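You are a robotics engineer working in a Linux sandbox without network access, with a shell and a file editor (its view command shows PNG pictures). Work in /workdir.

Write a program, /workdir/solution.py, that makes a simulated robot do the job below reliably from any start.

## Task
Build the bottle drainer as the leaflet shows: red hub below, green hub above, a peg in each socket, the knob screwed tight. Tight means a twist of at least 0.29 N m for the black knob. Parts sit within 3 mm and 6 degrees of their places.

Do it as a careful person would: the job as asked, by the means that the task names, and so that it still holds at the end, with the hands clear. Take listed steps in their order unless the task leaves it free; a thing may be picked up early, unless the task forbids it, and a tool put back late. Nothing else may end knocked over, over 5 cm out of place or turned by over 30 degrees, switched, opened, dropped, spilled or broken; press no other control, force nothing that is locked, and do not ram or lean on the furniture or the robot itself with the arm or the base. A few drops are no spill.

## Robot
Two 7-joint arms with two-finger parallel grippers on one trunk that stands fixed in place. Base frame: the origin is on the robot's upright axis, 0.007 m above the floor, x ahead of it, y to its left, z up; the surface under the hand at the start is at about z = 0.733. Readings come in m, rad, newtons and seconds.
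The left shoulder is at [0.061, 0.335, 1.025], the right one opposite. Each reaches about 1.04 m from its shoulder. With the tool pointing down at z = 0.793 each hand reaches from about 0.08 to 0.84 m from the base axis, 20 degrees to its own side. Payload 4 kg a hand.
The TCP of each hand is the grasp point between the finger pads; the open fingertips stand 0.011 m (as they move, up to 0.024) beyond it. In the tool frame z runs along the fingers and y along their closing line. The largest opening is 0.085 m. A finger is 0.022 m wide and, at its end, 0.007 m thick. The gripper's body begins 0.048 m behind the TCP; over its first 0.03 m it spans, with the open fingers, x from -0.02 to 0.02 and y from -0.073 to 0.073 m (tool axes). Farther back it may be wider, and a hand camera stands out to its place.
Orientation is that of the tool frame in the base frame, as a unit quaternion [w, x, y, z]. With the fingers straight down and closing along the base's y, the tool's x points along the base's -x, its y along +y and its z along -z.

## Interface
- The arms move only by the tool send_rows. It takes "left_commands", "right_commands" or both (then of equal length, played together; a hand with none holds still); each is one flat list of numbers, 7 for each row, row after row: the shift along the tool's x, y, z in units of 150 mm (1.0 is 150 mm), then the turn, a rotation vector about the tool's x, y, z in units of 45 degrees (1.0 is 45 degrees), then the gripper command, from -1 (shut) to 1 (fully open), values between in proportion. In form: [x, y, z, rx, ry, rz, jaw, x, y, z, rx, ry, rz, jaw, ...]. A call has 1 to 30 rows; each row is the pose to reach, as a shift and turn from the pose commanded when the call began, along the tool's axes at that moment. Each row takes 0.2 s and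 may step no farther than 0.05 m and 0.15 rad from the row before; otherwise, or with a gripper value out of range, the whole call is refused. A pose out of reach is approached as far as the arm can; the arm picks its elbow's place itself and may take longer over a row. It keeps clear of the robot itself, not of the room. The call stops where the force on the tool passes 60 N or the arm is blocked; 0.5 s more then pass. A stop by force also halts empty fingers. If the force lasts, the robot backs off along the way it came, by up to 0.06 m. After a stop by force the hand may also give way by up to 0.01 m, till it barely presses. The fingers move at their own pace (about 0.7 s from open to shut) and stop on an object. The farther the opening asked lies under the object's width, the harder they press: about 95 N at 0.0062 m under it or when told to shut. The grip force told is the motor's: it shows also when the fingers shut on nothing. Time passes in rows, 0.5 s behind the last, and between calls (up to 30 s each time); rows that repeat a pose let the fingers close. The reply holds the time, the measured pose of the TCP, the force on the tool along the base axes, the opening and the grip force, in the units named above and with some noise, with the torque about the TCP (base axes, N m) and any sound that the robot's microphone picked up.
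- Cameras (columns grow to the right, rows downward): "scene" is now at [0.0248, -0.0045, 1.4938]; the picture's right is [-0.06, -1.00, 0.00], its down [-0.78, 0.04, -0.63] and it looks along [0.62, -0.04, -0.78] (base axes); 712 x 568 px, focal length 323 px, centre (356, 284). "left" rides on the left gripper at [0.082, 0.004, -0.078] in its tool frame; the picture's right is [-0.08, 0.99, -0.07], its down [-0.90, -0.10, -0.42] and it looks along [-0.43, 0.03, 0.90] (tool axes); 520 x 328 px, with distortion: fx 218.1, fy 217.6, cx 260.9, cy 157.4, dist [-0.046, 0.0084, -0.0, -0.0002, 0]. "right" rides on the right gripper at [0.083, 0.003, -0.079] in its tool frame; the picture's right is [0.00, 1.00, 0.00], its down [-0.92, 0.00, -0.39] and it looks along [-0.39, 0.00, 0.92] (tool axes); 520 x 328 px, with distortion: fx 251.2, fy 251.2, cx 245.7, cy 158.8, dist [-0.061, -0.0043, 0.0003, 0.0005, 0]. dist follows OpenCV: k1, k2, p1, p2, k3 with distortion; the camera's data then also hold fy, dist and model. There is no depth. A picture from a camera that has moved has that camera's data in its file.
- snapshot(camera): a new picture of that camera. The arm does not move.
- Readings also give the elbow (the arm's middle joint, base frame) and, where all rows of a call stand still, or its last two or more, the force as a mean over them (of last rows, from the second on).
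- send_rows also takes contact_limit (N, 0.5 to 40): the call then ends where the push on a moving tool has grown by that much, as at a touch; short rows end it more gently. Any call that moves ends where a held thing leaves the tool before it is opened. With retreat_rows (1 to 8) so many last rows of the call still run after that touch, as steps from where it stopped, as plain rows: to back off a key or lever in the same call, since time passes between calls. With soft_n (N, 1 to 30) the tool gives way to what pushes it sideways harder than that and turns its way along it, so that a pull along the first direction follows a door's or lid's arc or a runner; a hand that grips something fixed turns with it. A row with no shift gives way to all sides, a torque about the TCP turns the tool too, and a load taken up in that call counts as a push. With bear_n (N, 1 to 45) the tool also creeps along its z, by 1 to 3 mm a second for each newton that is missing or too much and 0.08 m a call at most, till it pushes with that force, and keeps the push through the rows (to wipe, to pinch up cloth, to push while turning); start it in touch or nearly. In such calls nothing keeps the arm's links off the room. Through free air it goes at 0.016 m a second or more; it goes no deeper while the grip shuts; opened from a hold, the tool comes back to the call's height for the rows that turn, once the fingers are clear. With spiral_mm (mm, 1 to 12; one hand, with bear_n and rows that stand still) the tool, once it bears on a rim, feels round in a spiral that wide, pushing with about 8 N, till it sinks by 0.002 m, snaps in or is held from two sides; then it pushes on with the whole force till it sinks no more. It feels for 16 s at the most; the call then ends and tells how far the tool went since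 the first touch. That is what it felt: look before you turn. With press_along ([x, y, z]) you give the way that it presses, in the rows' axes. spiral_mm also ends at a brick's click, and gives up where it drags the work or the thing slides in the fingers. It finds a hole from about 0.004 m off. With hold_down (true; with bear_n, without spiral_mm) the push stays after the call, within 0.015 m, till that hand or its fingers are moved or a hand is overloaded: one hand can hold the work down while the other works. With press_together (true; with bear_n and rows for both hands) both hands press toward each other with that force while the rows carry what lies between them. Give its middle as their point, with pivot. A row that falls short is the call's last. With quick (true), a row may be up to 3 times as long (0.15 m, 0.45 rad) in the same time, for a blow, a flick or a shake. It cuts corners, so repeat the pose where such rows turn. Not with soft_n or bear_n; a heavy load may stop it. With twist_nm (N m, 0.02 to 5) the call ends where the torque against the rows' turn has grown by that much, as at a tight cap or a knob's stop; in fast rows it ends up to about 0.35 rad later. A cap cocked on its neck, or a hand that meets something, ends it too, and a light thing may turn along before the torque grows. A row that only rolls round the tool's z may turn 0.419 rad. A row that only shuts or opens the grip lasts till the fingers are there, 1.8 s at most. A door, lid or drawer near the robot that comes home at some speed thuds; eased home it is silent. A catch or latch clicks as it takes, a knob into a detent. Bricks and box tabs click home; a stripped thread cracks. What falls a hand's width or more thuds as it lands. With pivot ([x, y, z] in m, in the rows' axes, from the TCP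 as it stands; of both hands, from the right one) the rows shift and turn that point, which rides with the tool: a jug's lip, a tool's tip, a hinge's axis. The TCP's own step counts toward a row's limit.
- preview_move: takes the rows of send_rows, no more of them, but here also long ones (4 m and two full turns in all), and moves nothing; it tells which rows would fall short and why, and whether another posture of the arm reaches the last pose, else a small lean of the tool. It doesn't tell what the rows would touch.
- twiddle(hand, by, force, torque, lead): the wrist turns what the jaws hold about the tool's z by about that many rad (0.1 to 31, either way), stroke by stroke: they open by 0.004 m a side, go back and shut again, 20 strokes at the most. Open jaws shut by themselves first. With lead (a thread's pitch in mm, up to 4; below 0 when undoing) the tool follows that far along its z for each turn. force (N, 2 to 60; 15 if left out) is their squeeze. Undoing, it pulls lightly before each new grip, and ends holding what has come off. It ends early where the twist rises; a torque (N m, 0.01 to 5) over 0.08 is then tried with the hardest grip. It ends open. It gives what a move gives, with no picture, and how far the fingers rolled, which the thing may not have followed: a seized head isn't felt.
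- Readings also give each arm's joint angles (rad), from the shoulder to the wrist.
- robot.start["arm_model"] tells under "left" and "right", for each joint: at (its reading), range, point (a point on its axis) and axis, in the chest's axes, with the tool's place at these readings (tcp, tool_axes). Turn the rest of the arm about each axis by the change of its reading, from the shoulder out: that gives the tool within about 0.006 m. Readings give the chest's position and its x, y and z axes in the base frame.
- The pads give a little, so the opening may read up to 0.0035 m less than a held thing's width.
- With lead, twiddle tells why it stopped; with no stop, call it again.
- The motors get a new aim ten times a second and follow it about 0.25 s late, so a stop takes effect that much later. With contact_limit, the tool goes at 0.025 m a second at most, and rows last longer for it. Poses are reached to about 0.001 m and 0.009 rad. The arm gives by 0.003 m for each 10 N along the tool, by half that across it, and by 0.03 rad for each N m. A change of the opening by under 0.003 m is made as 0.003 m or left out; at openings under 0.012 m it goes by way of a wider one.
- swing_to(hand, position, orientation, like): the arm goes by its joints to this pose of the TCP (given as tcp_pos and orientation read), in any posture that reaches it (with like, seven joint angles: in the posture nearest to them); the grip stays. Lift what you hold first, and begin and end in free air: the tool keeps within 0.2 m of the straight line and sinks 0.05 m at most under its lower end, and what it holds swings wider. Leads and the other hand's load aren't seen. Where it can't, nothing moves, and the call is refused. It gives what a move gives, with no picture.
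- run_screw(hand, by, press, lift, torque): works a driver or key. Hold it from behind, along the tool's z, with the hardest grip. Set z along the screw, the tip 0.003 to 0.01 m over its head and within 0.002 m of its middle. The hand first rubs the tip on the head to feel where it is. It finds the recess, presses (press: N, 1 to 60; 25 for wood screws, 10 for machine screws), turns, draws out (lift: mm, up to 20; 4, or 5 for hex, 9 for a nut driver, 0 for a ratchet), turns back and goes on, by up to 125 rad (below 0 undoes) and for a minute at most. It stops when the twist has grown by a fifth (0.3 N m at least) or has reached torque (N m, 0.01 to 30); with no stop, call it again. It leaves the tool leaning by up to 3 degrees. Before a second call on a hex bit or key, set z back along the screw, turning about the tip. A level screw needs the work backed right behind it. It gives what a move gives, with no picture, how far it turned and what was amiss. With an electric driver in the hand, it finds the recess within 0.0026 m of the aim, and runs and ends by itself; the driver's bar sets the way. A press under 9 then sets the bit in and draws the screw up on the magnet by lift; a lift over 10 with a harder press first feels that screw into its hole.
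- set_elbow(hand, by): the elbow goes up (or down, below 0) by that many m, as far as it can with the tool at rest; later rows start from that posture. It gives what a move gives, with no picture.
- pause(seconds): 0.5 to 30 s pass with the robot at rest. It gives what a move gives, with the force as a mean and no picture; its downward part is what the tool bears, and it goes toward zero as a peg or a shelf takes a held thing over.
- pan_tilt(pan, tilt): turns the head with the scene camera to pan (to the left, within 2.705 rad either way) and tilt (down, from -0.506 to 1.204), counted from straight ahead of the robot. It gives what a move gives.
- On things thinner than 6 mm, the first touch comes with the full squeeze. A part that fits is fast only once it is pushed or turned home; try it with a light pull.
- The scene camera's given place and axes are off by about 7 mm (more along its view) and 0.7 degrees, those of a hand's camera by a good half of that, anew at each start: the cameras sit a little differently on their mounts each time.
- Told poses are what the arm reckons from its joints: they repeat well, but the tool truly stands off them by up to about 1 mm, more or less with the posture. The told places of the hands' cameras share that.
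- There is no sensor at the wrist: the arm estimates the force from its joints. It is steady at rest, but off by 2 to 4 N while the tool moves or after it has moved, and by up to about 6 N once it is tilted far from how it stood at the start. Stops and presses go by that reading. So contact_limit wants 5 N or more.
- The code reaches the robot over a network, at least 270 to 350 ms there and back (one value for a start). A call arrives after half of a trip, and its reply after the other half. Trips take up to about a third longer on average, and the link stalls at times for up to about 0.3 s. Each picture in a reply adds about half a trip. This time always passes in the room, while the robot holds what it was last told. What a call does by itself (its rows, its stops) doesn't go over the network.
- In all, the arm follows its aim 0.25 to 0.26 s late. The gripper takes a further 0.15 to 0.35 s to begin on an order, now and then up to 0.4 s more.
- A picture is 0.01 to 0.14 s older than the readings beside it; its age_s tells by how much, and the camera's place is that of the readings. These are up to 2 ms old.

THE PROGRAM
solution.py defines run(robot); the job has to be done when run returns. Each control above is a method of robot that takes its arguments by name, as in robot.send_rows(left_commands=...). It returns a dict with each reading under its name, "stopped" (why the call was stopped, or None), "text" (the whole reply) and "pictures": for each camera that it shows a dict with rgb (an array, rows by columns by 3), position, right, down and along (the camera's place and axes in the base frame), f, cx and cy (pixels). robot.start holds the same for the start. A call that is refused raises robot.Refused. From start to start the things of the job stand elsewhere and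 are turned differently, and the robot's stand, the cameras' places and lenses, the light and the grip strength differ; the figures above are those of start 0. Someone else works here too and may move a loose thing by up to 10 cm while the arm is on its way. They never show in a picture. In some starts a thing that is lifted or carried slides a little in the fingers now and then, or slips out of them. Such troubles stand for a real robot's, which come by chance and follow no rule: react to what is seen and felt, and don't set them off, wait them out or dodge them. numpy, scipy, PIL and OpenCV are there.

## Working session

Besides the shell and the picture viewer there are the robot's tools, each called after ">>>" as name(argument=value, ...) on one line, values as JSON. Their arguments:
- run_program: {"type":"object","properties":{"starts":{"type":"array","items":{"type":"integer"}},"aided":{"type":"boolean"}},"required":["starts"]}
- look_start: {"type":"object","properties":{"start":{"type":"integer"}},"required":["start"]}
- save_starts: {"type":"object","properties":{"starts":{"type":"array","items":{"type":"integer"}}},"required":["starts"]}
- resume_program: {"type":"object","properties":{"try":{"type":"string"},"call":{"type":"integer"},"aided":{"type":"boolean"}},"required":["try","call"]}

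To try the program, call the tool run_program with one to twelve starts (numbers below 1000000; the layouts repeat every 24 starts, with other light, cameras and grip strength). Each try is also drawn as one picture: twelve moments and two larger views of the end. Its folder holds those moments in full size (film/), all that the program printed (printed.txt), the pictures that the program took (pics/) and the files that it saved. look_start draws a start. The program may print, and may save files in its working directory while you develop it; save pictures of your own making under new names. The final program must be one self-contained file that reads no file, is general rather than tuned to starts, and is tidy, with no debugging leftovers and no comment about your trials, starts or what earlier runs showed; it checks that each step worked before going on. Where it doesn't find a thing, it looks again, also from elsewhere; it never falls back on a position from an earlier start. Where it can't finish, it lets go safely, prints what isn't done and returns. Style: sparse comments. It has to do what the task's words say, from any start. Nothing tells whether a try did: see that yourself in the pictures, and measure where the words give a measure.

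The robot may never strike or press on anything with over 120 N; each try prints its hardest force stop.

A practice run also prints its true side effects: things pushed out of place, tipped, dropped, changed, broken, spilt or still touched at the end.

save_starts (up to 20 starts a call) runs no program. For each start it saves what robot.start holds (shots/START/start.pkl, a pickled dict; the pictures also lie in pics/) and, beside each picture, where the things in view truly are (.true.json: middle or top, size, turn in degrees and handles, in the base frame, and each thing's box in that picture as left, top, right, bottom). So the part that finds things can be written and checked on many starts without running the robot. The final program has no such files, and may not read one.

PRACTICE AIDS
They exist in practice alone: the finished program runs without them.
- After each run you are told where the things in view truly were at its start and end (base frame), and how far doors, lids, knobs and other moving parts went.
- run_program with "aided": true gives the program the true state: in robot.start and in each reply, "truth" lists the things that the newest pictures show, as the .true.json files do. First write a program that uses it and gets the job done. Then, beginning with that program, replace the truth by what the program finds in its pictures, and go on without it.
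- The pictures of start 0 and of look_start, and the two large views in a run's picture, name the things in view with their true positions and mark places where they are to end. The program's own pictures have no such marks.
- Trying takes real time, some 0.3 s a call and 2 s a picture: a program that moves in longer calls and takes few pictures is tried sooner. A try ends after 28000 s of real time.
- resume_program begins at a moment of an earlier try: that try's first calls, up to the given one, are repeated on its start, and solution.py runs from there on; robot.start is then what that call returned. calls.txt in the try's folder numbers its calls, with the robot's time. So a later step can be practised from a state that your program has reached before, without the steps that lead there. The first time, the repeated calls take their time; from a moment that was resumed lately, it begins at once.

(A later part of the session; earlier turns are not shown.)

```bash
cd /workdir && cat src/50_planning.py
```

```text
# ---------------------------------------------------------------- reach and clearance

UPPER_ARM, FOREARM, HAND_LENGTH, ELBOW_OUT = 0.4207, 0.3143, 0.3095, rad(20)
JOINT_SIGNS = {"left": np.array([-1, 1, 1, 1, 1, 1, 1]), "right": np.array([1, 1, -1, 1, -1, 1, -1])}
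WIDE_OPEN, STAND_OFF = 0.085, 0.065
BLOCKED = 100.0


def attitude(lean, roll):
    """The tool rolled about the vertical and then leant by a level rotation vector."""
    return rot(lean) @ about(UP, roll) @ DOWN


def to_node(p, R):
    """A pose as place, lean and roll, in which routes run straight."""
    lean = turn_onto(-UP, R[:, 2])
    level = rot(-lean) @ R
    return np.array([*p, *lean[:2], np.arctan2(-level[1, 0], -level[0, 0])])


def from_nodes(nodes):
    return nodes[:, :3], attitude(nodes[:, 3:6] * [1, 1, 0], nodes[:, 5])


def ramp(value, easy, limit):
    return np.maximum((value - easy) / (limit - easy), 0)


def penalty(share):
    """Cost of using up that share of a margin."""
    return share ** 2 + BLOCKED * share * (share > 1)


class Posture:
    """The arm's likely posture for an array of tool poses, with the elbow up and a little outward."""

    def __init__(self, shoulder, P, R):
        self.shoulder, self.wrist = shoulder, P - HAND_LENGTH * R[..., 2]
        self.span, forward = norm(self.wrist - shoulder, axis=-1), unit(self.wrist - shoulder)
        left = unit(np.cross(UP, forward))
        out = np.cos(ELBOW_OUT) * np.cross(forward, left) + np.sin(ELBOW_OUT) * np.sign(shoulder[1]) * left
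        along = ((self.span ** 2 + UPPER_ARM ** 2 - FOREARM ** 2) / (2 * self.span))[..., None]
        self.upper = along * forward + np.sqrt(np.maximum(UPPER_ARM ** 2 - along ** 2, 0)) * out
        self.fore, self.hinge = unit(self.wrist - shoulder - self.upper), np.cross(out, forward)
        W = np.stack([np.cross(self.hinge, self.fore), self.hinge, self.fore], -2) @ R * [-1, -1, 1]
        self.bend = np.arccos(np.clip(W[..., 2, 2], -1, 1))
        self.swing = np.arctan2(W[..., 1, 2], W[..., 0, 2])
        self.spin = wrap(np.arctan2(W[..., 1, 0] - W[..., 0, 1], W[..., 0, 0] + W[..., 1, 1]) - self.swing)

    def unwind(self, swing, spin):
        """Makes the wrist joints continuous along the last axis, beginning near the given ones."""
        roll, own = np.unwrap(self.swing + self.spin), np.unwrap(self.swing, period=np.pi)
        roll += 2 * np.pi * np.round((swing + spin - roll[..., :1]) / (2 * np.pi))
        self.swing = own + np.pi * np.round((swing - own[..., :1]) / np.pi)
        self.spin = roll - self.swing

    def strain(self):
        """How much of the margin to each of the arm's limits is used up."""
        from_trunk = np.minimum(norm((self.wrist - self.shoulder)[..., :2], axis=-1), norm(self.wrist[..., :2], axis=-1))
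        return np.array([ramp(self.span, 0.66, 0.725), ramp(self.span, 0.34, 0.26), ramp(from_trunk, 0.28, 0.17),
                         ramp(self.bend, 1.7, 1.99), ramp(self.bend, 0.5, -0.1),
                         ramp(np.abs(self.swing), 1.0, 2.9), ramp(np.abs(self.spin), 2.2, 2.95)])

    def joints(self, hand):
        turn, tip = np.arctan2(self.upper[1], self.upper[0]), angle_between(UP, unit(self.upper))
        x, y, _ = self.hinge @ about(UP, turn) @ about(Y, tip)
        elbow = angle_between(unit(self.upper), self.fore)
        return JOINT_SIGNS[hand] * [turn, tip, np.arctan2(-x, y), elbow, self.swing, self.bend, self.spin]


def hand_spheres(width):
    """The gripper, its camera and the wrist as rows of x, y, z and radius in the tool frame."""
    tip, y = fingertip(width), width / 2
    side = [(x, y + 0.0035, tip - back, 0.004) for x in (-0.007, 0.007) for back in (0.004, 0.014, 0.024, 0.034)]
    side += [(0, y + 0.0035, tip - 0.004, 0.004), (0, y + 0.009, tip - 0.018, 0.008), (0, y + 0.012, tip - 0.032, 0.01),
             (0, y + 0.016, tip - 0.048, 0.015), (0, y + 0.025, tip - 0.06, 0.016), (0, 0.043 + 0.3 * y, -0.064, 0.02),
             (0.013, 0.018, -0.055, 0.008), (-0.013, 0.018, -0.055, 0.008), (0.056, 0.03, -0.16, 0.024)]
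    middle = [(0.013, 0, -0.055, 0.008), (-0.013, 0, -0.055, 0.008), (0, 0, -0.1, 0.04), (0.082, 0, -0.08, 0.014),
              (0.09, 0, -0.1, 0.03), (0.05, 0, -0.125, 0.025)]
    middle += [(0, 0, z, 0.05) for z in np.linspace(-0.145, -HAND_LENGTH, 5)]
    return np.vstack([side, np.array(side) * [1, -1, 1, 1], middle])


def thing_spheres(thing):
    rows = []
    for rod in thing.bulk:
        inset = min(rod.radius / 2, rod.half) * rod.axis
        count = max(int(rod.half / rod.radius) + 1, 2)
        rows += [(*p, 1.1 * rod.radius) for p in np.linspace(rod.a + inset, rod.b - inset, count)]
    return np.array(rows)


class Room:
    """What stands in the way: the table top, the known things and clutter of uncertain size."""

    def __init__(self, table, things, clutter):
        self.table, self.groups = table, [thing.bulk for thing in things] + [[solid] for solid in clutter]
        self.caps = np.array([np.inf] * (1 + len(things)) + [1.0] * len(clutter))[:, None]

    def gaps(self, P, R, spheres, far=0.06):
        """The least gap from the spheres to the table and to each group, at each pose."""
        centres = (P[..., None, :] + spheres[:, :3] @ np.swapaxes(R, -1, -2)).reshape(-1, 3)
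        radii, squares = np.resize(spheres[:, 3], len(centres)), np.einsum("ij,ij->i", centres, centres)
        layers = [(centres[:, 2] - radii - self.table + 0.003).reshape(-1, len(spheres)).min(1)]
        for solids in self.groups:
            middle = np.mean([s.centre for s in solids], 0)
            bound = max(norm(s.centre - middle) + s.bound for s in solids) + far
            near = np.flatnonzero(squares - centres @ (2 * middle) + middle @ middle < (radii + bound) ** 2)
            layer = np.full(len(layers[0]), far)
            if len(near):
                points = centres[near]
                np.minimum.at(layer, near // len(spheres), np.min([s.distance(points) for s in solids], 0) - radii[near])
            layers.append(layer)
        return np.reshape(layers, (-1,) + P.shape[:-1])

    def crowding(self, P, R, spheres, wanted=0.02, least=0.003):
        """Cost of the tightest place along the first axis of P."""
        return np.minimum(penalty(ramp(self.gaps(P, R, spheres).min(1), wanted, least)), self.caps).sum(0)


class Route:
    """A clear way between two poses over two via points, improved by random trial."""

    KNOTS = np.concatenate([np.arange(12) / 12, 1 + np.arange(24) / 24, 2 + np.arange(13) / 12])
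    BLEND = np.array([np.maximum(1 - np.abs(k - np.arange(4)), 0) for k in KNOTS])

    def __init__(self, room, spheres, shoulder, wrist, start, goal, rng):
        self.room, self.spheres, self.shoulder, self.wrist = room, spheres, shoulder, wrist
        a, b = to_node(*start), to_node(*goal)
        b[5] = a[5] + wrap(b[5] - a[5])
        ends = [b + [0, 0, 0, 0, 0, 2 * np.pi * k] for k in (0, 1, -1)]
        rises = np.outer([0, 0.04, 0.08, 0.14, 0.2], [0, 0, 1, 0, 0, 0])
        tries = np.array([[a, (a + t * (end - a) + rise) * lean, (end - t * (end - a) + rise) * lean, end]
                          for end in ends for rise in rises for t in (0.05, 0.3)
                          for lean in (1, [1, 1, 1, 0.3, 0.3, 1])])
        for rounds in range(14):
            costs, wrists = self.rate(tries)
            order = np.argsort(costs)
            self.cost, self.end_wrist, self.nodes = costs[order[0]], wrists[order[0]], self.BLEND @ tries[order[0]]
            if self.clear and (rounds >= 3 or self.cost < 1):
                break
            tries = np.tile(tries[order[:6]], (8, 1, 1))
            size = rng.choice([0.15, 0.4, 1.0], (42, 1, 1)) * [0.08, 0.08, 0.08, 0.3, 0.3, 0.6]
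            tries[6:, 1:3] += rng.normal(size=(42, 2, 6)) * size

    @property
    def clear(self):
        return self.cost < BLOCKED

    def rate(self, tries):
        nodes = self.BLEND @ tries
        P, R = from_nodes(nodes.reshape(-1, 6))
        P, R = P.reshape(len(tries), -1, 3), R.reshape(len(tries), -1, 3, 3)
        gone = np.cumsum(norm(np.diff(nodes, axis=1, prepend=nodes[:, :1]) * [1, 1, 1, 0.2, 0.2, 0.08], axis=2), 1)
        posture = Posture(self.shoulder, P, R)
        posture.unwind(*self.wrist)
        strain = posture.strain()
        strain /= np.maximum(strain[..., :1] + 0.03, 1)
        gaps = self.room.gaps(P, R, self.spheres)
        least = np.minimum(gaps[..., :1] + 0.1 * gone, gaps[..., -1:] + 0.1 * (gone[:, -1:] - gone)) - 0.002
        least = np.minimum(least, 0.015)
        shares = np.vstack([strain, ramp(gaps, least + 0.025, least)])
        worst = shares.max(2)
        cost = gone[:, -1] + 2 * (shares ** 2).mean(2).sum(0) + BLOCKED * (worst * (worst > 1)).sum(0)
        return cost, np.column_stack([posture.swing[:, -1], posture.spin[:, -1]])

    def poses(self, step, turn):
        """The route cut into rows no longer than that."""
        P, R = from_nodes(self.nodes)
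        turns = norm(rotvec(R[1:] @ R[:-1].transpose(0, 2, 1)), axis=1)
        time = np.cumsum([0, *np.maximum(norm(np.diff(P, axis=0), axis=1) / step, turns / turn) + 1e-9])
        ticks = np.linspace(0, time[-1], int(time[-1]) + 2)[1:]
        return from_nodes(np.column_stack([np.interp(ticks, time, column) for column in self.nodes.T]))


class Grips:
    """Tool poses in a thing's own frame, each with a cost."""

    def __init__(self, p, R, cost):
        self.p, self.R, self.cost = np.array(p), np.array(R), np.array(cost, float)

    @classmethod
    def on_axis(cls, rows):
        """Rows of height, distance short of the axis, tilt and turn (degrees) and cost."""
        height, short, tilt, turn, cost = np.array(rows, float).T
        R = about(UP, rad(turn)) @ about(Y, -rad(tilt)) @ DOWN
        return cls(np.outer(height, UP) - short[:, None] * R[:, :, 2], R, cost)

    @classmethod
    def holding(cls, held):
        return cls([-held.p @ held.R], [held.R.T], [0])


def grips_for(thing):
    """The grips that suit a part, and the opening with which to come to it."""
    top = thing.shape.height * thing.scale
    if thing.shape is PEG:
        return Grips.on_axis([(top - 0.02, 0, tilt, 0, ((tilt - 12) / 50) ** 2 + (not -35 < tilt < 55))
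                              for tilt in range(-70, 71, 10)]), 0.03
    if thing.shape is KNOB:
        return Grips.on_axis([(top - 0.008, 0.011, tilt, 22.5, (tilt / 25) ** 2) for tilt in range(-50, 51, 10)]), 0.065
    flat = np.degrees(BORES[thing.shape])
    return Grips.on_axis([(top - 0.018 - abs(tilt) / 25000, 0.006, tilt, flat + turn,
                           ((tilt - 20) / 70) ** 2 + 0.5 * (tilt < 0) + 0.6 * (turn > 0))
                          for tilt in (-55, -48, -20, 0, 15, 30, 42, 48, 55) for turn in (0, 15, 30, 45)]), 0.072


class Station:
    """All ways to grip a thing where it is, or is to be; it leaves or comes in a line from travel away."""

    def __init__(self, thing, travel, grips, opening, room, shoulders, period=None):
        self.thing, self.travel = thing, travel
        spins = thing.R @ about(UP, np.arange(0, 6.28, period or thing.shape.period or rad(15)))
        self.P = thing.p + np.einsum("kij,gj->gki", spins, grips.p)
        self.R = spins @ grips.R[:, None]
        back = -STAND_OFF * self.R[..., 2]
        stops = np.array([self.P + d for d in (back, 0, travel, back / 2, back / 4, travel / 3, 2 * travel / 3)])
        self.cost, self.spin = {}, {}
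        for hand, shoulder in shoulders.items():
            posture = Posture(shoulder, stops[:3], self.R)
            torn = (np.ptp(posture.spin, axis=0) > 2) | (np.ptp(posture.swing, axis=0) > 2)
            self.cost[hand] = penalty(posture.strain().max(1)).sum(0) + BLOCKED * torn
            self.spin[hand] = posture.spin[1] + posture.swing[1]
        useful = np.min(list(self.cost.values()), 0) < BLOCKED
        if useful.any():
            crowding = 2 * room.crowding(stops[:, useful], self.R[useful], hand_spheres(opening))
            for cost in self.cost.values():
                cost[useful] += crowding

    def poses(self, grip, spin):
        """Tool poses: stood off, gripping, and with the thing lifted clear."""
        p, R = self.P[grip, spin], self.R[grip, spin]
        return (p - STAND_OFF * R[:, 2], R), (p, R), (p + self.travel, R)


def viewpoints(arm, room, solids, point, distance, unlike):
    """Tool poses from which the hand's camera sees the point, in another way than the given views do."""
    leans, rolls = disc(rad(45), rad(15)), rad(np.arange(0, 360, 20))
    R = attitude(np.repeat(leans, len(rolls), 0), np.tile(rolls, len(leans)))
    sight = R @ arm.camera.axes @ unit([0, -0.15, 1])
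    P = point - distance * sight - R @ arm.camera.eye
    posture = Posture(arm.shoulder, P, R)
    cost = 2 * penalty(posture.strain()).sum(0) + penalty(ramp(room.gaps(P, R, arm.spheres), 0.06, 0.035)).sum(0)
    cost += 0.3 * norm(P - arm.aim[0], axis=1) + 0.05 * np.abs(posture.swing + posture.spin - sum(arm.wrist))
    cost += ramp(angle_between(sight, -UP), rad(40), rad(65)) ** 2 + 3 * hidden(point - distance * sight, point, solids)
    for view in unlike:
        cost += np.exp(-(angle_between(sight, unit(point - view.eye)) / 0.6) ** 2)
        cost += np.exp(-angle_between(R[:, :, 1], view.R[:, 0]) ** 2)
    return [(cost[i], arm, (P[i], R[i])) for i in np.argsort(cost)[:40:5] if cost[i] < BLOCKED]


def transfers(sources, goals, grips, rolls):
    """Cost, hand, grip, source, its spin, goal and its spin for all workable pairs, the cheapest first."""
    found = []
    for (hand, roll), source, goal in product(rolls.items(), sources, goals):
        fetch = source.cost[hand] + 0.05 * np.abs(source.spin[hand] - roll) + grips.cost[:, None]
        turning = 0.08 * np.abs(source.spin[hand][:, :, None] - goal.spin[hand][:, None])
        for grip, cost in enumerate(fetch[:, :, None] + goal.cost[hand][:, None] + turning):
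            first, second = np.unravel_index(cost.argmin(), cost.shape)
            if cost.min() < BLOCKED:
                found.append((cost.min(), hand, grip, source, first, goal, second))
    return sorted(found, key=lambda option: option[0])
```

```bash
cd /workdir && cat src/60_arms.py
```

```text
# ---------------------------------------------------------------- moving the arms

def thin(poses, count):
    """At most count of the poses, the last among them."""
    return poses[::-1][::-(-len(poses) // count)][::-1]


class Link:
    """The robot with its newest readings and its cameras."""

    def __init__(self, robot):
        self.robot, self.readings = robot, robot.start
        self.cameras = {name: Camera(robot.start, name) for name in ("scene", *HANDS)}

    def move(self, control, **arguments):
        self.readings = getattr(self.robot, control)(**arguments)
        return self.readings

    def look(self, name):
        return View(self.cameras[name], self.robot.snapshot(camera=name)["pictures"][name], self.readings)


class Arm:
    """aim is the pose last commanded, from which rows count; held is a thing in the tool frame."""

    def __init__(self, link, hand):
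        self.link, self.hand, self.camera = link, hand, link.cameras[hand]
        self.shoulder = shoulder_of(link.readings, hand)
        self.aim, self.opening, self.held = self.pose, WIDE_OPEN, None

    def reading(self, name):
        return np.array(self.link.readings[f"{self.hand}_{name}"])

    @property
    def pose(self):
        return tool_pose(self.link.readings, self.hand)

    @property
    def home(self):
        """A pose off to the arm's own side, out of the scene camera's way."""
        bearing = 1.1 * np.sign(self.shoulder[1])
        roll = bearing + np.pi - np.clip(sum(self.wrist), -1.8, 1.8)
        return self.shoulder + 0.49 * heading(bearing) + 0.06 * UP, attitude(np.zeros(3), roll)

    @property
    def load(self):
        return self.held.placed(*self.pose)

    @property
    def wrist(self):
        """Swing and spin of the wrist, as they would be with the elbow in its usual place."""
        joints = self.reading("joint angles") * JOINT_SIGNS[self.hand]
        swing = wrap(Posture(self.shoulder, *self.pose).swing + np.pi * (joints[5] < 0))
        return swing, joints[4] + joints[6] - swing

    @property
    def spheres(self):
        spheres = hand_spheres(min(float(self.reading("width")), WIDE_OPEN))
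        return spheres if self.held is None else np.vstack([spheres, thing_spheres(self.held)])

    def rows(self, P, R):
        p, frame = self.aim
        turns = rotvec(frame.T @ R)
        for last, turn in zip(turns, turns[1:]):
            if norm(turn - 2 * np.pi * unit(turn) - last) < norm(turn - last):
                turn -= 2 * np.pi * unit(turn)
        jaw = np.full(len(P), np.clip(2 * self.opening / WIDE_OPEN - 1, -1, 1))
        return {self.hand + "_commands": np.column_stack([(P - p) @ frame / 0.15, turns / rad(45), jaw]).ravel().tolist()}

    def can_follow(self, poses, onward=()):
        P, R = map(np.array, zip(*thin(poses, 30 - len(onward)), *onward))
        try:
            reply = self.link.robot.preview_move(**self.rows(P, R))
        except self.link.robot.Refused:
            return False
        return not any("fall short" in key for key in reply)

    def follow(self, P, R, **options):
        """Plays the poses; tells whether they ran to their end."""
        for part in np.array_split(np.arange(len(P)), -(-len(P) // 30)):
            reply = self.link.move("send_rows", **self.rows(P[part], R[part]), **options)
            (p, frame), last = self.pose, part[-1]
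            lag, twist = p - P[last], rotvec(frame @ R[last].T)
            if reply["stopped"] or any("out of reach" in key for key in reply):
                self.aim = p, frame
                return False
            share = 1.0 if "bear_n" in options or norm(lag) > 0.01 or norm(twist) > 0.04 else 0.25
            self.aim = P[last] + share * lag, rot(share * twist) @ R[last]
        return True

    def straight(self, p, R=None, step=0.03, exact=False, **options):
        """A straight move; an exact one makes up for how far the tool now stands off its aim."""
        (start, frame), (origin, measured) = self.aim, self.pose if exact else self.aim
        shift, turn = p - origin, np.zeros(3) if R is None else rotvec(R @ measured.T)
        shares = np.linspace(0, 1, int(max(norm(shift) / step, norm(turn) / 0.12)) + 2)[1:, None]
        return self.follow(start + shares * shift, rot(shares * turn) @ frame, **options)

    def stand(self, count=1, **options):
        return self.follow(*(np.array([part] * count) for part in self.aim), **options)

    def set_jaws(self, opening):
        if opening != self.opening:
            self.opening = opening
            self.stand()

    def swing(self, p, R):
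        """Goes there by the joints, into the usual posture."""
        x, y, z, w = Rotation.from_matrix(R).as_quat().tolist()
        like = Posture(self.shoulder, p, R).joints(self.hand).tolist()
        try:
            self.link.move("swing_to", hand=self.hand, position=p.tolist(), orientation=[w, x, y, z], like=like)
        except self.link.robot.Refused:
            return
        self.aim = self.pose
```

```bash
cd /workdir && cat src/70_job.py
```

```text
# ---------------------------------------------------------------- keeping track of the table

class Snag(Exception):
    """A step didn't work out."""


class Moved(Snag):
    def __init__(self, thing):
        super().__init__(f"the {thing.name} isn't where it was")
        self.thing = thing


class Bench:
    """The robot, what it knows of the things before it, and how it moves and looks among them."""

    def __init__(self, robot):
        self.link = Link(robot)
        self.arms = [Arm(self.link, hand) for hand in HANDS]
        self.shoulders = {arm: arm.shoulder for arm in self.arms}
        self.rng = np.random.default_rng(0)
        self.table, self.things, self.parts = 0.74, [], {}
        self.clutter = [Box([0.8, 0, self.table], [0.55, 1.0, 0.15])]

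    def room(self, *excluded):
        return Room(self.table, [t for t in self.things if t not in excluded], self.clutter)

    def solids(self, *excluded):
        things = self.things + [arm.load for arm in self.arms if arm.held not in (None, *excluded)]
        return [solid for thing in things if thing not in excluded for solid in thing.solids]

    def family(self, thing):
        return [thing] + [t for child in self.things if child.seat and child.seat.host is thing
                          for t in self.family(child)]

    def shift(self, thing, found):
        """Gives the thing a new pose and takes along all that sits on it."""
        for part in reversed(self.family(thing)):
            part.take_pose(part.seen_from(thing.p, thing.R).placed(found.p, found.R))

    def route(self, arm, goal):
        return Route(self.room(), arm.spheres, arm.shoulder, arm.wrist, arm.aim, goal, self.rng)

    def travel(self, arm, goal, onward=()):
        """Goes to the goal if there is a clear way to it and the arm can go on from there."""
        route = self.route(arm, goal)
        P, R = route.poses(0.04, 0.14)
        if not route.clear or not arm.can_follow([*zip(P, R)], onward):
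            return False
        return arm.follow(P, R)

    def park(self, arm):
        for _ in range(3):
            if norm(arm.pose[0] - arm.home[0]) < 0.02:
                break
            if not self.travel(arm, arm.home):
                route = self.route(arm, (arm.home[0], arm.home[1]))
                if route.clear:
                    arm.follow(*route.poses(0.03, 0.1))
        if min(arm.reading("joint angles")[[1, 5]]) < 0:
            arm.swing(*arm.home)

    def make_way(self, working=None):
        for arm in self.arms:
            if arm is not working:
                self.park(arm)

    def look_at(self, point, distance, unlike=(), arms=None, through=()):
        options = [option for arm in arms or self.arms
                   for option in viewpoints(arm, self.room(), self.solids(*through), point, distance, unlike)]
        for _, arm, pose in sorted(options, key=lambda option: option[0]):
            self.make_way(arm)
            if self.travel(arm, pose):
                return self.link.look(arm.hand)
        raise Snag("no hand gets to a place to look from")

    def find_base(self):
        pan, tilt = self.link.readings["head pan, tilt"]
        for turn in (0, 0.35, -0.35):
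            if turn:
                self.link.move("pan_tilt", pan=pan + turn, tilt=tilt)
            scene = self.link.look("scene")
            for p, _ in spots(scene, "red", self.table + 0.02, 0.09, 0.135, [], 3):
                guess = Thing("base", BASE, p - 0.02 * UP, np.eye(3), 0.97)
                base = settle(guess, [scene], [], 0.02, 0, STANDING * [1, 1, 10, 1, 1, 1])
                if agreement(base, [scene], [])[0] > 0.45:
                    return scene, base
        raise Snag("the base isn't to be seen")

    def survey(self):
        """Finds the base, calibrates the cameras on it, then finds the other things."""
        start = self.link.readings
        for hand in HANDS:
            seat_camera(View(self.link.cameras[hand], start["pictures"][hand], start))
        self.make_way()
        scene, rough = self.find_base()
        self.things, views = [rough, find_leaflet(rough, [scene], rough.solids)], []
        for arm in self.arms:
            own, beside = [], rough.p + [0, 0.09 * np.sign(arm.shoulder[1]), 0.06]
            for point, distance in [(beside, 0.34)] * 3 + [(rough.p + 0.13 * UP, 0.2)]:
                own.append(self.look_at(point, distance, own, [arm], [rough]))
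            views += own

        guesses = [Thing("base", BASE, [*rough.p[:2], self.table + rise], np.eye(3), scale)
                   for rise in np.linspace(-0.018, 0.018, 7) for scale in (0.92, 0.97, 1.02)]
        base = best_shift(guesses, views, [], disc(0.045, 0.004), 3)[1]
        calibrate(views, [base], (6, 5, 4, 3))
        base = post_yaw(base, views, [])
        sights = [unit(thing.point(TRAY_RIM * UP) - scene.eye) for thing in (rough, base)]
        scene.camera.fix[3:] += turn_onto(*sights) @ scene.R
        views.insert(0, scene)
        calibrate(views, [base], (3, 2, 1.5))
        if min(agreement(base, [view], [])[0] for view in views[1:]) < LIKELY:
            raise Snag("the pictures of the base don't agree")

        self.table, self.parts = base.p[2], {"base": base}
        self.things = [base, find_leaflet(base, [scene], base.solids)]
        found, missing = {base: base}, []
        for name, shape in [("block", BLOCK), ("block", BLOCK), ("red hub", RED_HUB), ("green hub", GREEN_HUB),
                            ("knob", KNOB)]:
            parts = new_family(Thing(name, shape, base.p, np.eye(3), base.scale))
            self.parts[name] = parts[0]
            score, whole = search(group(parts), views, self.table, self.solids())
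            if score > LIKELY:
                self.things += parts
                self.shift(parts[0], whole)
                found[parts[0]] = whole
            else:
                missing.append(parts)
        calibrate(views, list(found.values()), (3, 2, 1.5, 1.5))
        for thing, whole in found.items():
            self.shift(thing, whole)
            for part in self.family(thing):
                part.scale = base.scale
        self.table = base.p[2]
        self.things[1].take_pose(refine(self.things[1], views, self.solids(self.things[1]), STANDING, reaches=(5, 3, 2)))
        self.clutter = clutter(scene, self.table, [solid for thing in self.things for solid in thing.bulk])
        for parts in missing:
            self.things += parts
            self.locate(parts[0])

    def rating(self, thing, views):
        """Agreement and visible share of a thing with all that sits on it."""
        parts = self.family(thing)
        return agreement(group(parts), views, self.solids(*parts))

    def track(self, thing, views):
        """Fits all that a thing stands with to new pictures; false if they show that it is gone."""
        parts = self.family(thing.root)
        whole, solids = group(parts), self.solids(*parts)
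        if agreement(whole, views, solids)[1] < 0.15:
            return True
        fit = refine(whole, views, solids, SETTLED)
        if agreement(fit, views, solids)[0] < SURE:
            fit = better(fit, settle(whole, views, solids, 0.02, rad(10)), views, solids, 0.1)
        if agreement(fit, views, solids)[0] < 0.5:
            return False
        self.shift(parts[0], fit)
        for hub in parts[1:]:
            if hub.shape in BORES and self.rating(hub, views)[1] > 0.25:
                self.take_up_play(hub, views)
        return self.rating(parts[0], views)[0] > LIKELY

    def take_up_play(self, hub, views):
        parts = self.family(hub)
        whole, solids, sigma = group(parts), self.solids(*parts), [0.0002, 0.0002, 0, 0, 0, 0.02]
        turned = best_pose(whole, views, solids, STILL, np.outer(spread(0.1, 0.012), UP), whole.p, 1.5)
        self.shift(hub, better(*(refine(guess, views, solids, sigma) for guess in (whole, turned)), views, solids, 0.05))

    def glance(self):
        """Checks in the scene camera whether someone has moved a thing."""
        scene = self.link.look("scene")
        for thing in [thing for thing in self.things if thing.seat is None and thing.name in (*LOOKS, "block")]:
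            parts = self.family(thing)
            whole, solids = group(parts), self.solids(*parts)
            score, seen = agreement(refine(whole, [scene], solids, SETTLED), [scene], solids)
            note("GLANCE", thing.name, round(score, 2), round(seen, 2))
            if score < 0.45 and seen > 0.6:
                new_score, found = search(whole, [scene], self.table, solids)
                if new_score > max(LIKELY, score + 0.2):
                    self.shift(thing, found)

    def locate(self, thing):
        """Looks for a thing from ever more places, beginning where it was last."""
        parts = self.family(thing)
        whole, solids = group(parts), self.solids(*parts)
        self.make_way()
        scene = self.link.look("scene")
        views = [scene]
        for place in [thing.p] + [np.array([x, y, self.table]) for x in (0.72, 0.45) for y in (0, -0.3, 0.3)]:
            score, found = search(whole, views, self.table, solids)
            if score > 0.5:
                self.shift(thing, found)
                views = [self.look_at(found.middle, 0.28, views, through=parts)] + views
                found = settle(found, views, solids, 0.008, 0.15)
                if agreement(found, views, solids)[0] > 0.6:
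                    return self.shift(thing, found)
            views = [self.look_at(place, 0.38, [scene], through=parts), scene]
        raise Snag(f"the {thing.name} isn't to be found")


def new_family(thing):
    """The thing, and the pegs that a block comes with."""
    parts = [thing]
    for hole in BLOCK_HOLES if thing.shape is BLOCK else []:
        seat = Seat(thing, hole, np.eye(3), 2 * BLOCK_HALF[2] - BLOCK_FLOOR)
        parts.append(seat.holding(Thing("peg", PEG, thing.p, thing.R, thing.scale)))
        parts[-1].seat = seat
    return parts


# ---------------------------------------------------------------- the job

HOVER, REGRIP, TIGHT = 0.022, 0.06, 0.55
SETTLED = np.array([0.0015, 0.0015, 0.0003, 0, 0, 0.02])


class Job(Bench):
    def pick(self, things, seats):
        """Takes the part and the grip that suit the seat which is hardest to serve. Gives the arm, part and seat."""
        grips, opening = grips_for(things[0])
        sources = [Station(t, (HOVER + (t.seat.depth if t.seat else 0.015)) * UP, grips, opening, self.room(t),
                           self.shoulders) for t in things]
        rolls = {arm: sum(arm.wrist) for arm in self.arms}
        choices = [(transfers(sources, [self.station(seat, things[0], grips)], grips, rolls), seat) for seat in seats]
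        options, seat = max(choices, key=lambda choice: choice[0][0][0] if choice[0] else -1)
        for _, arm, grip, source, first, goal, second in options[:25]:
            thing, (before, at, lifted), (_, home, above) = source.thing, source.poses(grip, first), goal.poses(grip, second)
            self.make_way(arm)
            arm.set_jaws(opening)
            posture = Posture(arm.shoulder, *lifted)
            spheres = np.vstack([arm.spheres, thing_spheres(thing.seen_from(*at))])
            carry = Route(self.room(thing), spheres, arm.shoulder, (posture.swing, posture.spin), lifted, above, self.rng)
            if carry.clear and self.travel(arm, before, [at, lifted, *thin([*zip(*carry.poses(0.04, 0.14))], 12), home]):
                self.grasp(arm, thing, thing.seen_from(*at), source.travel)
                return arm, thing, seat
        raise Snag(f"no way found to bring the {things[0].name} to its place")

    def station(self, seat, thing, grips):
        goal = seat.holding(thing)
        return Station(goal, (seat.depth + HOVER) * goal.axis, grips, grips_for(thing)[1], self.room(), self.shoulders,
                       seat.period or rad(15))

    def grasp(self, arm, thing, in_hand, lift):
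        planned = thing.at(thing.p)
        views = [self.link.look(arm.hand)]
        if not self.track(thing, views) or norm(thing.p - planned.p) > 0.006:
            raise Moved(thing)
        R = thing.R @ in_hand.R.T
        p = thing.p - R @ in_hand.p
        arm.straight(p - (STAND_OFF - 0.01) * R[:, 2], R, exact=True)
        if not arm.straight(p, R, 0.01, exact=True, contact_limit=8):
            raise Snag(f"the hand met something on its way to the {thing.name}")
        views.append(self.link.look(arm.hand))
        if not self.track(thing, views):
            raise Snag(f"the {thing.name} isn't between the fingers")
        arm.set_jaws(0.0)
        arm.held = squeezed(thing.seen_from(*arm.pose))
        self.things.remove(thing)
        thing.seat = None
        self.check_grip(arm)
        arm.straight(arm.aim[0] + lift, step=0.012)
        self.check_grip(arm)
        self.check_hold(arm, self.link.look(arm.hand))

    def check_grip(self, arm):
        if arm.reading("width") < 0.006:
            raise Snag(f"the {arm.held.name} has slipped from the fingers")

    def check_hold(self, arm, view):
        """Measures how the part sits in the fingers now; it may have slid and turned between the pads."""
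        solids, (p, R) = self.solids(arm.held), view.tool
        load = arm.held.placed(p, R)
        fit = refine(load, [view], solids, [0.001, 0.0003, 0.001, 0.006, 0.01, 0.006], R, p)
        if load.shape is PEG:
            slid = best_pose(fit, [view], solids, STILL, np.outer(spread(0.3, 0.01), R[:, 1]), p, 1.0)
            sigma, margin = [0.0007, 0.0003, 0.0007, 0.006, 0.03, 0.006], 0.04
        else:
            turns = [pitch * R[:, 1] + roll * load.axis for pitch in spread(0.25, 0.04) for roll in spread(0.2, 0.05)]
            slid = best_pose(fit, [view], solids, disc(0.01, 0.001, R[:, 0], R[:, 2]), turns, p, 2.0)
            sigma, margin = [0.003, 0.0005, 0.003, 0.02, 0.05, 0.02], 0.15 if load.shape is KNOB else 0.05
        slid = refine(slid, [view], solids, sigma, R, p)
        arm.held = better(fit, slid, [view], solids, margin).seen_from(p, R)

    def bring(self, arm, seat):
        station = self.station(seat, arm.held, Grips.holding(arm.held))
        cost = station.cost[arm][0] + 0.08 * np.abs(station.spin[arm][0] - sum(arm.wrist))
        for spin in np.argsort(cost):
            _, home, above = station.poses(0, spin)
            if cost[spin] < BLOCKED and self.travel(arm, above, [home]):
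                return
            self.check_grip(arm)
        raise Snag(f"the {arm.held.name} can't be brought to its place in this grip")

    def line_up(self, arm, seat, height, aside=0.0):
        """The tool pose that has the held part in line with the seat, that high over its end.

        aside tries it a little off, in the way that the hand's camera judges worst.
        """
        goal, load = seat.holding(arm.held), arm.load
        turn = rot(turn_onto(load.axis, goal.axis))
        if seat.period:
            twist = wrap(rotvec(goal.R @ (turn @ load.R).T) @ goal.axis, seat.period)
            turn, aside = about(goal.axis, twist + aside / SOCKET_RING) @ turn, 0.0
        R = turn @ arm.pose[1]
        return goal.p + height * goal.axis + aside * np.cross(R[:, 1], goal.axis) - R @ arm.held.p, R

    def height(self, arm, seat):
        goal = seat.holding(arm.held)
        return (arm.load.p - goal.p) @ goal.axis

    def sight(self, arm, seat):
        view = self.link.look(arm.hand)
        self.check_grip(arm)
        self.check_hold(arm, view)
        if not self.track(seat.host, [view]):
            raise Snag(f"the {seat.host.root.name} isn't where it was")

    def adjust(self, thing, views, sigma):
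        self.shift(thing, refine(thing, views, self.solids(thing), sigma, thing.R))

    def insert(self, arm, seat):
        self.bring(arm, seat)
        for aside in (0, 0, 0.003, -0.003, 0.006, -0.006):
            self.sight(arm, seat)
            for clearance in (HOVER - 0.005, 0.008):
                arm.straight(*self.line_up(arm, seat, seat.depth + clearance, aside), 0.01, exact=True, contact_limit=12)
            if self.push_home(arm, seat, aside):
                return
            arm.straight(*self.line_up(arm, seat, seat.depth + HOVER - 0.005, aside), 0.015, exact=True)
        raise Snag(f"the {arm.held.name} doesn't go in")

    def push_home(self, arm, seat, aside):
        """Lowers the part along the seat till it bears on something; tells whether that is the seat's end."""
        height = self.height(arm, seat)
        for _ in range(8):
            before, aim = height, min(height, 0) - 0.005
            touched = not arm.straight(*self.line_up(arm, seat, aim, aside), 0.01, exact=True, contact_limit=8)
            self.check_grip(arm)
            height = self.height(arm, seat)
            if height < -0.012:
                break
            if height > before - 0.001 or height < 0.002 and (touched or height > aim + 0.002):
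                return height < np.clip(seat.depth / 3, 0.002, 0.008)
        return False

    def release(self, arm, thing, seat):
        thing.take_pose(seat.holding(thing))
        if thing.shape is PEG:
            thing.nudge(0, rad(3.9) * np.cross(UP, thing.axis), thing.point(0.014 * UP))
        arm.set_jaws(grips_for(thing)[1])
        arm.held, thing.seat = None, seat
        self.things.append(thing)
        arm.straight(arm.aim[0] - STAND_OFF * arm.aim[1][:, 2], step=0.015)

    def confirm(self, thing, views):
        """Tells whether the part is seen to sit in its seat, looking from other places if need be."""
        for _ in range(3):
            self.track(thing, views)
            self.adjust(thing, views, [0.0005, 0.0005, 0.002, 0.02, 0.02, 0.05])
            score, seen = agreement(thing, views, self.solids(thing))
            if score > LIKELY and seen > 0.5 and self.rating(thing.seat.host, views)[1] > 0.4:
                return True
            views = views + [self.look_at(thing.middle, 0.24, views, through=self.family(thing.root))]
        return False

    def install(self, things, seats):
        arm, thing, seat = self.pick(things, seats)
        self.insert(arm, seat)
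        if thing.shape is KNOB:
            seat = self.screw(arm, seat)
        self.release(arm, thing, seat)
        if not self.confirm(thing, [self.link.look(arm.hand)]):
            print(f"the {thing.name} isn't in its place")
        return seat

    def free_turn(self, arm, pose, centre, way):
        """How far the hand can go round the knob, clockwise (1) or back (-1)."""
        angles = rad(np.arange(0, 235, 5))
        P, R = circling(pose, centre, way * angles)
        posture = Posture(arm.shoulder, P, R)
        posture.unwind(*arm.wrist)
        strain, gaps = posture.strain(), self.room().gaps(P, R, hand_spheres(REGRIP))
        free = np.all(strain < np.maximum(strain[:, :1] + 0.01, 0.9), 0)
        free &= np.all(gaps > np.minimum(gaps[:, :1] - 0.001, 0.004), 0)
        return angles[np.cumprod(free).sum() - 1]

    def twist(self, arm, centre, step, press):
        """One stroke, bearing down so that the base stays put. Gives the turn made and whether the twist ended it."""
        before = arm.pose[1]
        angle = min(self.free_turn(arm, arm.aim, centre, 1), 27 * step)
        angles = np.append([0, 0], np.linspace(0, angle, int(np.ceil(angle / step - 0.01)) + 1))
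        if arm.follow(*circling(arm.aim, centre, angles), bear_n=press, twist_nm=TIGHT, press_along=(-UP @ before).tolist()):
            return angle, False
        return (0.3 - rotvec(arm.pose[1] @ before.T)[2]) % (2 * np.pi) - 0.3, "torque" in str(self.link.readings["stopped"])

    def regrip(self, arm, seat, height):
        """Lets go of the knob, turns back by a whole number of its flats and takes it again."""
        p, R = self.line_up(arm, seat, height)
        centre, raised = seat.holding(arm.held).p, (p + 0.008 * UP, R)
        arm.set_jaws(REGRIP)
        arm.straight(*raised)
        arm.aim = arm.pose
        back = (self.free_turn(arm, (p, R), centre, -1) + 0.01) // KNOB.period * KNOB.period
        arm.follow(*circling(raised, centre, np.linspace(0, -back, int(back / 0.14) + 2)))
        for _ in range(2):
            arm.straight(*circling((p, R), centre, -back), exact=True)
        arm.set_jaws(0.0)
        self.check_grip(arm)

    def screw(self, arm, seat):
        """Screws the knob down till it withstands the twist in a fresh grip. Gives the seat that it then has."""
        turned, travel = 0.0, (STUD_TOP - KNOB_ENTRY - POST_TOP) * seat.host.scale
        for _ in range(40):
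            near_end = turned > 27
            made, stiff = self.twist(arm, seat.holding(arm.held).p, *((0.06, 25) if near_end else (0.14, 12)))
            turned += made
            note("TURNED", round(turned, 2), stiff, round(self.height(arm, seat) + travel, 4))
            if stiff and made < 0.3 and turned > 20:
                R = seat.host.R.T @ arm.load.R
                return Seat(seat.host, POST_TOP * UP, rot(turn_onto(R[:, 2], UP)) @ R, 0)
            if turned > 60:
                break
            self.regrip(arm, seat, -min(THREAD_PITCH * turned / (2 * np.pi), travel))
        raise Snag("the knob doesn't get tight")

    def attempt(self, things, seats):
        for _ in range(3):
            try:
                self.glance()
                return self.install(things, seats)
            except Moved as moved:
                self.locate(moved.thing.root)
        raise Snag("too many")

    def build(self):
        self.survey()
        base = self.parts["base"]
        for name, level in (("red hub", BOSS_TOP), ("green hub", BOSS_TOP + HUB_HEIGHT)):
            hub = self.parts[name]
            view = self.look_at(base.point(0.16 * UP), 0.17, through=[base])
            self.track(base, [view])
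            base.take_pose(refine(base, [view], self.solids(base), [0, 0, 0, 0, 0, 0.05]))
            self.attempt([hub], [Seat(base, level * UP, about(UP, -BORES[hub.shape]), STUD_TOP - level, np.pi / 3)])
            sockets = [Seat(hub, mouth - SOCKET_DEPTH * R[:, 2], R, SOCKET_DEPTH) for mouth, R in map(socket, range(6))]
            while sockets:
                sockets.remove(self.attempt([t for t in self.things if t.shape is PEG and t.root is not base], sockets))
        self.attempt([self.parts["knob"]], [Seat(base, (STUD_TOP - KNOB_ENTRY) * UP, np.eye(3), KNOB_ENTRY)])
        self.make_way()


def circling(pose, centre, angles):
    """The pose turned clockwise about the vertical through centre by each of the angles."""
    turns = about(UP, -angles)
    return centre + turns @ (pose[0] - centre), turns @ pose[1]


def squeezed(held):
    """Where the closing pads put a part, in the tool frame."""
    held = held.at(held.p)
    pinch = held.p - (held.p @ held.axis) * held.axis
    held.nudge(-pinch[1] * Y, turn_onto(held.axis, unit(held.axis * [1, 0, 1])), pinch)
    return held


def run(robot):
    Job(robot).build()
```

```bash
cd /workdir && cat dev/debug.py dev/util.py dev/ed.py dev/v2.py && ls runs
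```

```text
import pickle as _pickle, time as _time, traceback as _tb
np.set_printoptions(precision=4, suppress=True, linewidth=200)
_LOG = []
_OUT = []
def note(*a):
    _OUT.append(' '.join(str(x) for x in a))
class _Spy:
    def __init__(s, robot):
        s._r = robot; s.start = robot.start; s.Refused = robot.Refused; _LOG.append(('start', {}, robot.start)); s.truth = robot.start.get('truth'); s.seen = {x['name']: x for x in s.truth or []}
    def __getattr__(s, name):
        f = getattr(s._r, name)
        def call(**kw):
            opts = {k: (len(v) // 7 if k.endswith('commands') else (np.round(v, 2).tolist() if isinstance(v, (list, float)) else v)) for k, v in kw.items()}
            try:
                r = f(**kw)
            except s.Refused as e:
                _LOG.append((name, kw, str(e))); note('  #%d' % (len(_LOG) - 1), name, opts, 'REFUSED', e); raise
            _LOG.append((name, kw, r))
            if name == 'snapshot':
                s.truth = r.get('truth')
                for x in s.truth or []:
                    if x['name'] != 'white peg':
                        o = s.seen.get(x['name'])
                        if o is not None and norm(np.subtract(o['centre'], x['centre'])) > 0.004 and abs(o['centre'][2] - x['centre'][2]) < 0.003: note('MOVED', x['name'], o['centre'], x['centre'], o['yaw'], x['yaw'])
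                        s.seen[x['name']] = x
            h = kw.get('hand') or ('left' if 'left_commands' in kw else 'right')
            extra = [l[:330] for l in r['text'].split('\n') if not l.startswith(('time', 'left_', 'right_', 'chest', 'head pan')) and 'joints allow' not in l] if name != 'snapshot' else ''
            if h + '_tcp_pos' in r:
                note('  #%d' % (len(_LOG) - 1), name, opts, 't', r['time'], 'p', r[h + '_tcp_pos'], 'F', r[h + '_ft_force'], 'T', r[h + '_wrist_torque'], 'w', r[h + '_width'], r[h + '_grasp_force'], 'q', np.round(r[h + '_joint angles'], 1).tolist(), extra or '')
            else:
                note('  #%d' % (len(_LOG) - 1), name, opts, extra)
            return r
        return call
_run = run
def run(robot):
    global _SPY
    t0 = _time.time(); c0 = _time.process_time(); _SPY = _Spy(robot)
    try:
        _run(_SPY)
    except Exception:
        note(_tb.format_exc()); print(_tb.format_exc().strip().split('\n')[-1])
    finally:
        if not globals().get('REPLAY'):
            _pickle.dump(_LOG, open('log.pkl', 'wb')); open('debug.txt', 'w').write('\n'.join(_OUT) + '\n')
        print('calls', len(_LOG), 'real', round(_time.time() - t0), 'cpu', round(_time.process_time() - c0))

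_NAMES = {'base': ('drainer base', 30), 'red hub': ('red hub', 0), 'green hub': ('green hub', 30), 'knob': ('black knob', 0), 'peg': ('white peg', 0)}
def _err(t):
    T = [x for x in (_SPY.truth or []) if x['name'] == _NAMES.get(t.name, [0])[0]]
    if not T: return '%s at %s tilt %.1f' % (t.name, np.round(t.middle, 4), np.degrees(angle_between(t.axis, UP)))
    x = min(T, key=lambda x: norm(x['centre'] - t.middle)); s = '%s err %s tilt %.1f/%s' % (t.name, np.round(1e3 * (t.middle - x['centre']), 1), np.degrees(angle_between(t.axis, UP)), x['tilt'])
    if t.shape.period: s += ' dyaw %.1f' % np.degrees(wrap(np.arctan2(t.R[1, 0], t.R[0, 0]) - rad(x['yaw'] + _NAMES[t.name][1]), t.shape.period))
    return s
def _hook(cls, name, after, before=lambda *a, **k: None):
    if not hasattr(cls, name): return
    f = getattr(cls, name)
    def g(*a, **k):
        b = before(*a, **k); r = f(*a, **k); after(r, b, *a, **k); return r
    setattr(cls, name, g)
def _d(a, b): return 'd %s r %s' % (np.round(1e3 * (a.p - b.p), 1), np.round(np.degrees(rotvec(a.R @ b.R.T)), 1))
def _ag(t, v, s): return 'ag %.2f vis %.2f' % agreement(t, v, s)
_hook(Bench, 'track', lambda r, b, s, t, v, *a: note('TRACK', t.root.name, r, _ag(group(s.family(t.root)), v, s.solids(*s.family(t.root))), _d(t.root, b), '|', _err(t)), lambda s, t, v, *a: t.root.at(t.root.p))
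_hook(Job, 'adjust', lambda r, b, s, t, v, *a: note('ADJUST', _ag(t, v, s.solids(t)), _d(t, b), '|', _err(t)), lambda s, t, v, *a: t.at(t.p))
_hook(Job, 'check_hold', lambda r, b, s, arm, v: note('HOLD phi %.0f' % np.degrees(np.arctan2(-arm.held.axis[0], -arm.held.axis[2])), _ag(arm.load, [v], s.solids(arm.held)), _d(arm.held, b), '|', _err(arm.load)), lambda s, arm, v: arm.held)
_hook(Job, 'insert', lambda r, b, s, arm, seat: note('INSERTED', arm.held.name, 'h %.1f' % (1e3 * s.height(arm, seat))))
_hook(Job, 'grasp', lambda *a: None, lambda s, arm, t, *a: note('GRASP', t.name, arm.hand))
_hook(Bench, 'route', lambda r, *a: r.clear or note('ROUTE blocked', round(r.cost, 1)))
_hook(Bench, 'survey', lambda r, b, s: [note('SURVEY', _err(t)) for t in s.things if t.name in ('base', 'red hub', 'green hub', 'knob')] + [note('CLUTTER', [np.round(c.centre[:2], 2).tolist() for c in s.clutter])])
_search = search
def search(m, *a):
    r = _search(m, *a); note('SEARCH', m.name, '%.2f' % r[0], r[1] and _err(r[1])); return r
_hook(Snag, '__init__', lambda r, b, s, *a: note('SNAG', a[0]))
import pickle, json, sys, time
from sol import *
np.set_printoptions(precision=4,suppress=True,linewidth=170)
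FULL_BLOCK=group(new_family(Thing("block",BLOCK,[0,0,0],np.eye(3),1.))).shape
def start(i):
    s=pickle.load(open(f'/workdir/shots/{i}/start.pkl','rb')); s['truth']=json.load(open(f'/workdir/shots/{i}/pics/000_scene.true.json'))['things']; return s
def true_things(T):
    b=[t for t in T if t['name']=='drainer base'][0]; z=b['centre'][2]-b['size'][2]/2; z=(z+b['foot_top_z'][0])/2; s=(b['size'][0]/.216+b['size'][2]/.211+b['size'][1]/.2106)/3; out={}
    for t in T:
        for n,sh,off in(('drainer base',BASE,30),('red hub',RED_HUB,0),('green hub',GREEN_HUB,30),('black knob',KNOB,0)):
            if t['name']==n: out[n]=Thing(n,sh,[*t['centre'][:2],z],about(UP,rad(t['yaw']+off)),s)
    P=np.array([t['centre'] for t in T if 'peg' in t['name']])
    if len(P)==12:
        for k in (0,1):
            Q=P[6*k:6*k+6]; d=Q[2]+Q[5]-Q[0]-Q[3]; out['block%d'%k]=Thing('block',FULL_BLOCK,[*Q.mean(0)[:2],z],about(UP,np.arctan2(d[1],d[0])),s)
    return out
def overlay(v,things,s=2,solids=(),gamma=.7,masked=True):
    im=cv2.resize(v.rgb[...,::-1],None,fx=s,fy=s,interpolation=cv2.INTER_CUBIC); im=(255*(im/255.)**gamma).astype(np.uint8)
    for t in things:
        oth=[x for o in things if o is not t and o.name!='fingers' for x in o.solids]+list(solids)
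        _,uv,n=v.contour(t,oth,masked and t.name!='fingers'); sup=v.support(uv,n,1.)
        for p,w in zip(uv,sup): cv2.circle(im,tuple(np.round((p+.5)*s-.5).astype(int).tolist()),1 if s>1 else 0,(255,255,0) if w>.5 else (255,0,255),-1)
    return im
def tile(ims,cols,out='/workdir/view/a.png'):
    ims=list(ims)
    while len(ims)%cols: ims.append(ims[0]*0)
    cv2.imwrite(out,np.vstack([np.hstack(ims[i:i+cols]) for i in range(0,len(ims),cols)]))
def cams(s): return {c:Camera(s,c) for c in('scene','left','right')}
def mkview(C,r,name=None,readings=None):
    name=name or list(r['pictures'])[0]; return View(C[name],r['pictures'][name],readings or r.get('last',r))
def load(run):
    return pickle.load(open(f'/workdir/runs/{run}/log.pkl','rb'))
def log_views(L,C):
    out={}; last=L[0][2]
    for i,(n,kw,r) in enumerate(L):
        if n=='snapshot': out[i]=View(C[kw['camera']],r['pictures'][kw['camera']],last); out[i].truth=r.get('truth')
        elif isinstance(r,dict) and 'left_tcp_pos' in r: last=r
    return out
SHAPES={'base':BASE,'peg':PEG,'knob':KNOB,'block':BLOCK,'leaflet':LEAFLET,'red hub':RED_HUB,'green hub':GREEN_HUB}
class Replay:
    class Refused(Exception): pass
    class End(BaseException): pass
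    def __init__(s,L,on=None): s.L=L; s.i=0; s.start=L[0][2]; s.on=on
    def __getattr__(s,name):
        def call(**kw):
            s.i+=1
            if s.i>=len(s.L) or s.L[s.i][0]!=name: raise s.End(s.i,name)
            if s.on: s.on(s.i)
            if isinstance(s.L[s.i][2],str): raise s.Refused(s.L[s.i][2])
            return s.L[s.i][2]
        return call
def states(run):
    """program state just before each snapshot, by replaying the run's own code"""
    import os
    f=f'/workdir/runs/{run}/states.pkl'; L=load(run)
    if not os.path.exists(f):
        src=open(f'/workdir/runs/{run}/solution.py').read(); G={'note':lambda *a:None,'print':lambda *a:None}; exec(src[:src.index('import pickle as _pickle')],G); out={}
        def on(i):
            if L[i][0]=='snapshot':
                d=lambda t:t and (t.name,t.p,t.R,t.scale,job.things.index(t.seat.host) if t.seat and t.seat.host in job.things else None)
                out[i]=dict(things=[d(t) for t in job.things],held={a.hand:d(a.held) for a in job.arms},fix={n:c.fix.copy() for n,c in job.link.cameras.items()},table=job.table)
        job=G['Job'](Replay(L,on))
        try: job.build()
        except BaseException as e: print('replay ended',repr(e))
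        pickle.dump(out,open(f,'wb'))
    return L,pickle.load(open(f,'rb'))
def job_at(L,S,i):
    job=Job(Replay(L)); s=S[i]; mk=lambda d:d and Thing(d[0],SHAPES[d[0]],*d[1:4])
    job.things=[mk(d) for d in s['things']]; job.table=s['table']; job.clutter=[]
    for t,d in zip(job.things,s['things']):
        if d[4] is not None: h=job.things[d[4]]; t.seat=Seat(h,(t.p-h.p)@h.R/h.scale,h.R.T@t.R,0.03)
    job.parts={t.name:t for t in job.things}
    for a in job.arms: a.held=mk(s['held'][a.hand])
    for n,c in job.link.cameras.items(): c.fix=s['fix'][n]
    job.link.readings=[r for _,_,r in L[:i] if isinstance(r,dict) and 'left_tcp_pos' in r][-1]
    for a in job.arms: a.aim=a.pose
    c=L[i][1]['camera']; v=View(job.link.cameras[c],L[i][2]['pictures'][c],job.link.readings); v.truth=L[i][2].get('truth')
    return job,v
TN={'base':('drainer base',30),'red hub':('red hub',0),'green hub':('green hub',30),'knob':('black knob',0),'peg':('white peg',0)}
def terr(t,truth):
    T=[x for x in truth or [] if x['name']==TN[t.name][0]]
    if not T: return np.full(3,np.nan),np.nan,np.nan
    x=min(T,key=lambda x:norm(x['centre']-t.middle))
    return 1e3*(t.middle-x['centre']),np.degrees(angle_between(t.axis,UP))-x['tilt'],np.degrees(wrap(np.arctan2(t.R[1,0],t.R[0,0])-rad(x['yaw']+TN[t.name][1]),t.shape.period)) if t.shape.period else 0
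import glob
def find(a):
    fs=[f for f in glob.glob('/workdir/src/*.py')+['/workdir/dev/debug.py'] if a in open(f).read()]
    assert len(fs)==1,(a,fs); s=open(fs[0]).read(); assert s.count(a)==1,(a,s.count(a)); return fs[0],s
def sub(a,b):
    f,s=find(a); open(f,'w').write(s.replace(a,b))
def between(a,b,new):
    f,s=find(a); i=s.index(a); j=s.index(b,i+1) if b else len(s); open(f,'w').write(s[:i]+new+s[j:])
from util import *
ims=[]; cache={}
for a in sys.argv[1:]:
    run,ns=a.split(':'); L=load(run)
    for n in map(int,ns.split(',')):
        while L[n][0]!='snapshot': n+=1
        _,kw,r=L[n]; im=cv2.resize(np.ascontiguousarray(np.asarray(r['pictures'][kw['camera']]['rgb'],np.uint8)[...,::-1]),(520,328)); im=(255*(im/255.)**.75).astype(np.uint8); cv2.putText(im,run[4:]+' '+str(n),(5,20),0,.6,(0,255,255),2); ims.append(im)
tile(ims,min(3,len(ims)))
003_start0
004_start0
006_start0
007_start0
008_start0
009_start1
009_start6
010_start1
010_start14
010_start19
010_start23
010_start6
010_start9
011_start17
012_start17
013_start96
013_start97
013_start98
013_start99
014_start100
014_start101
014_start102
014_start103
014_start104
014_start97
014_start98
014_start99
```

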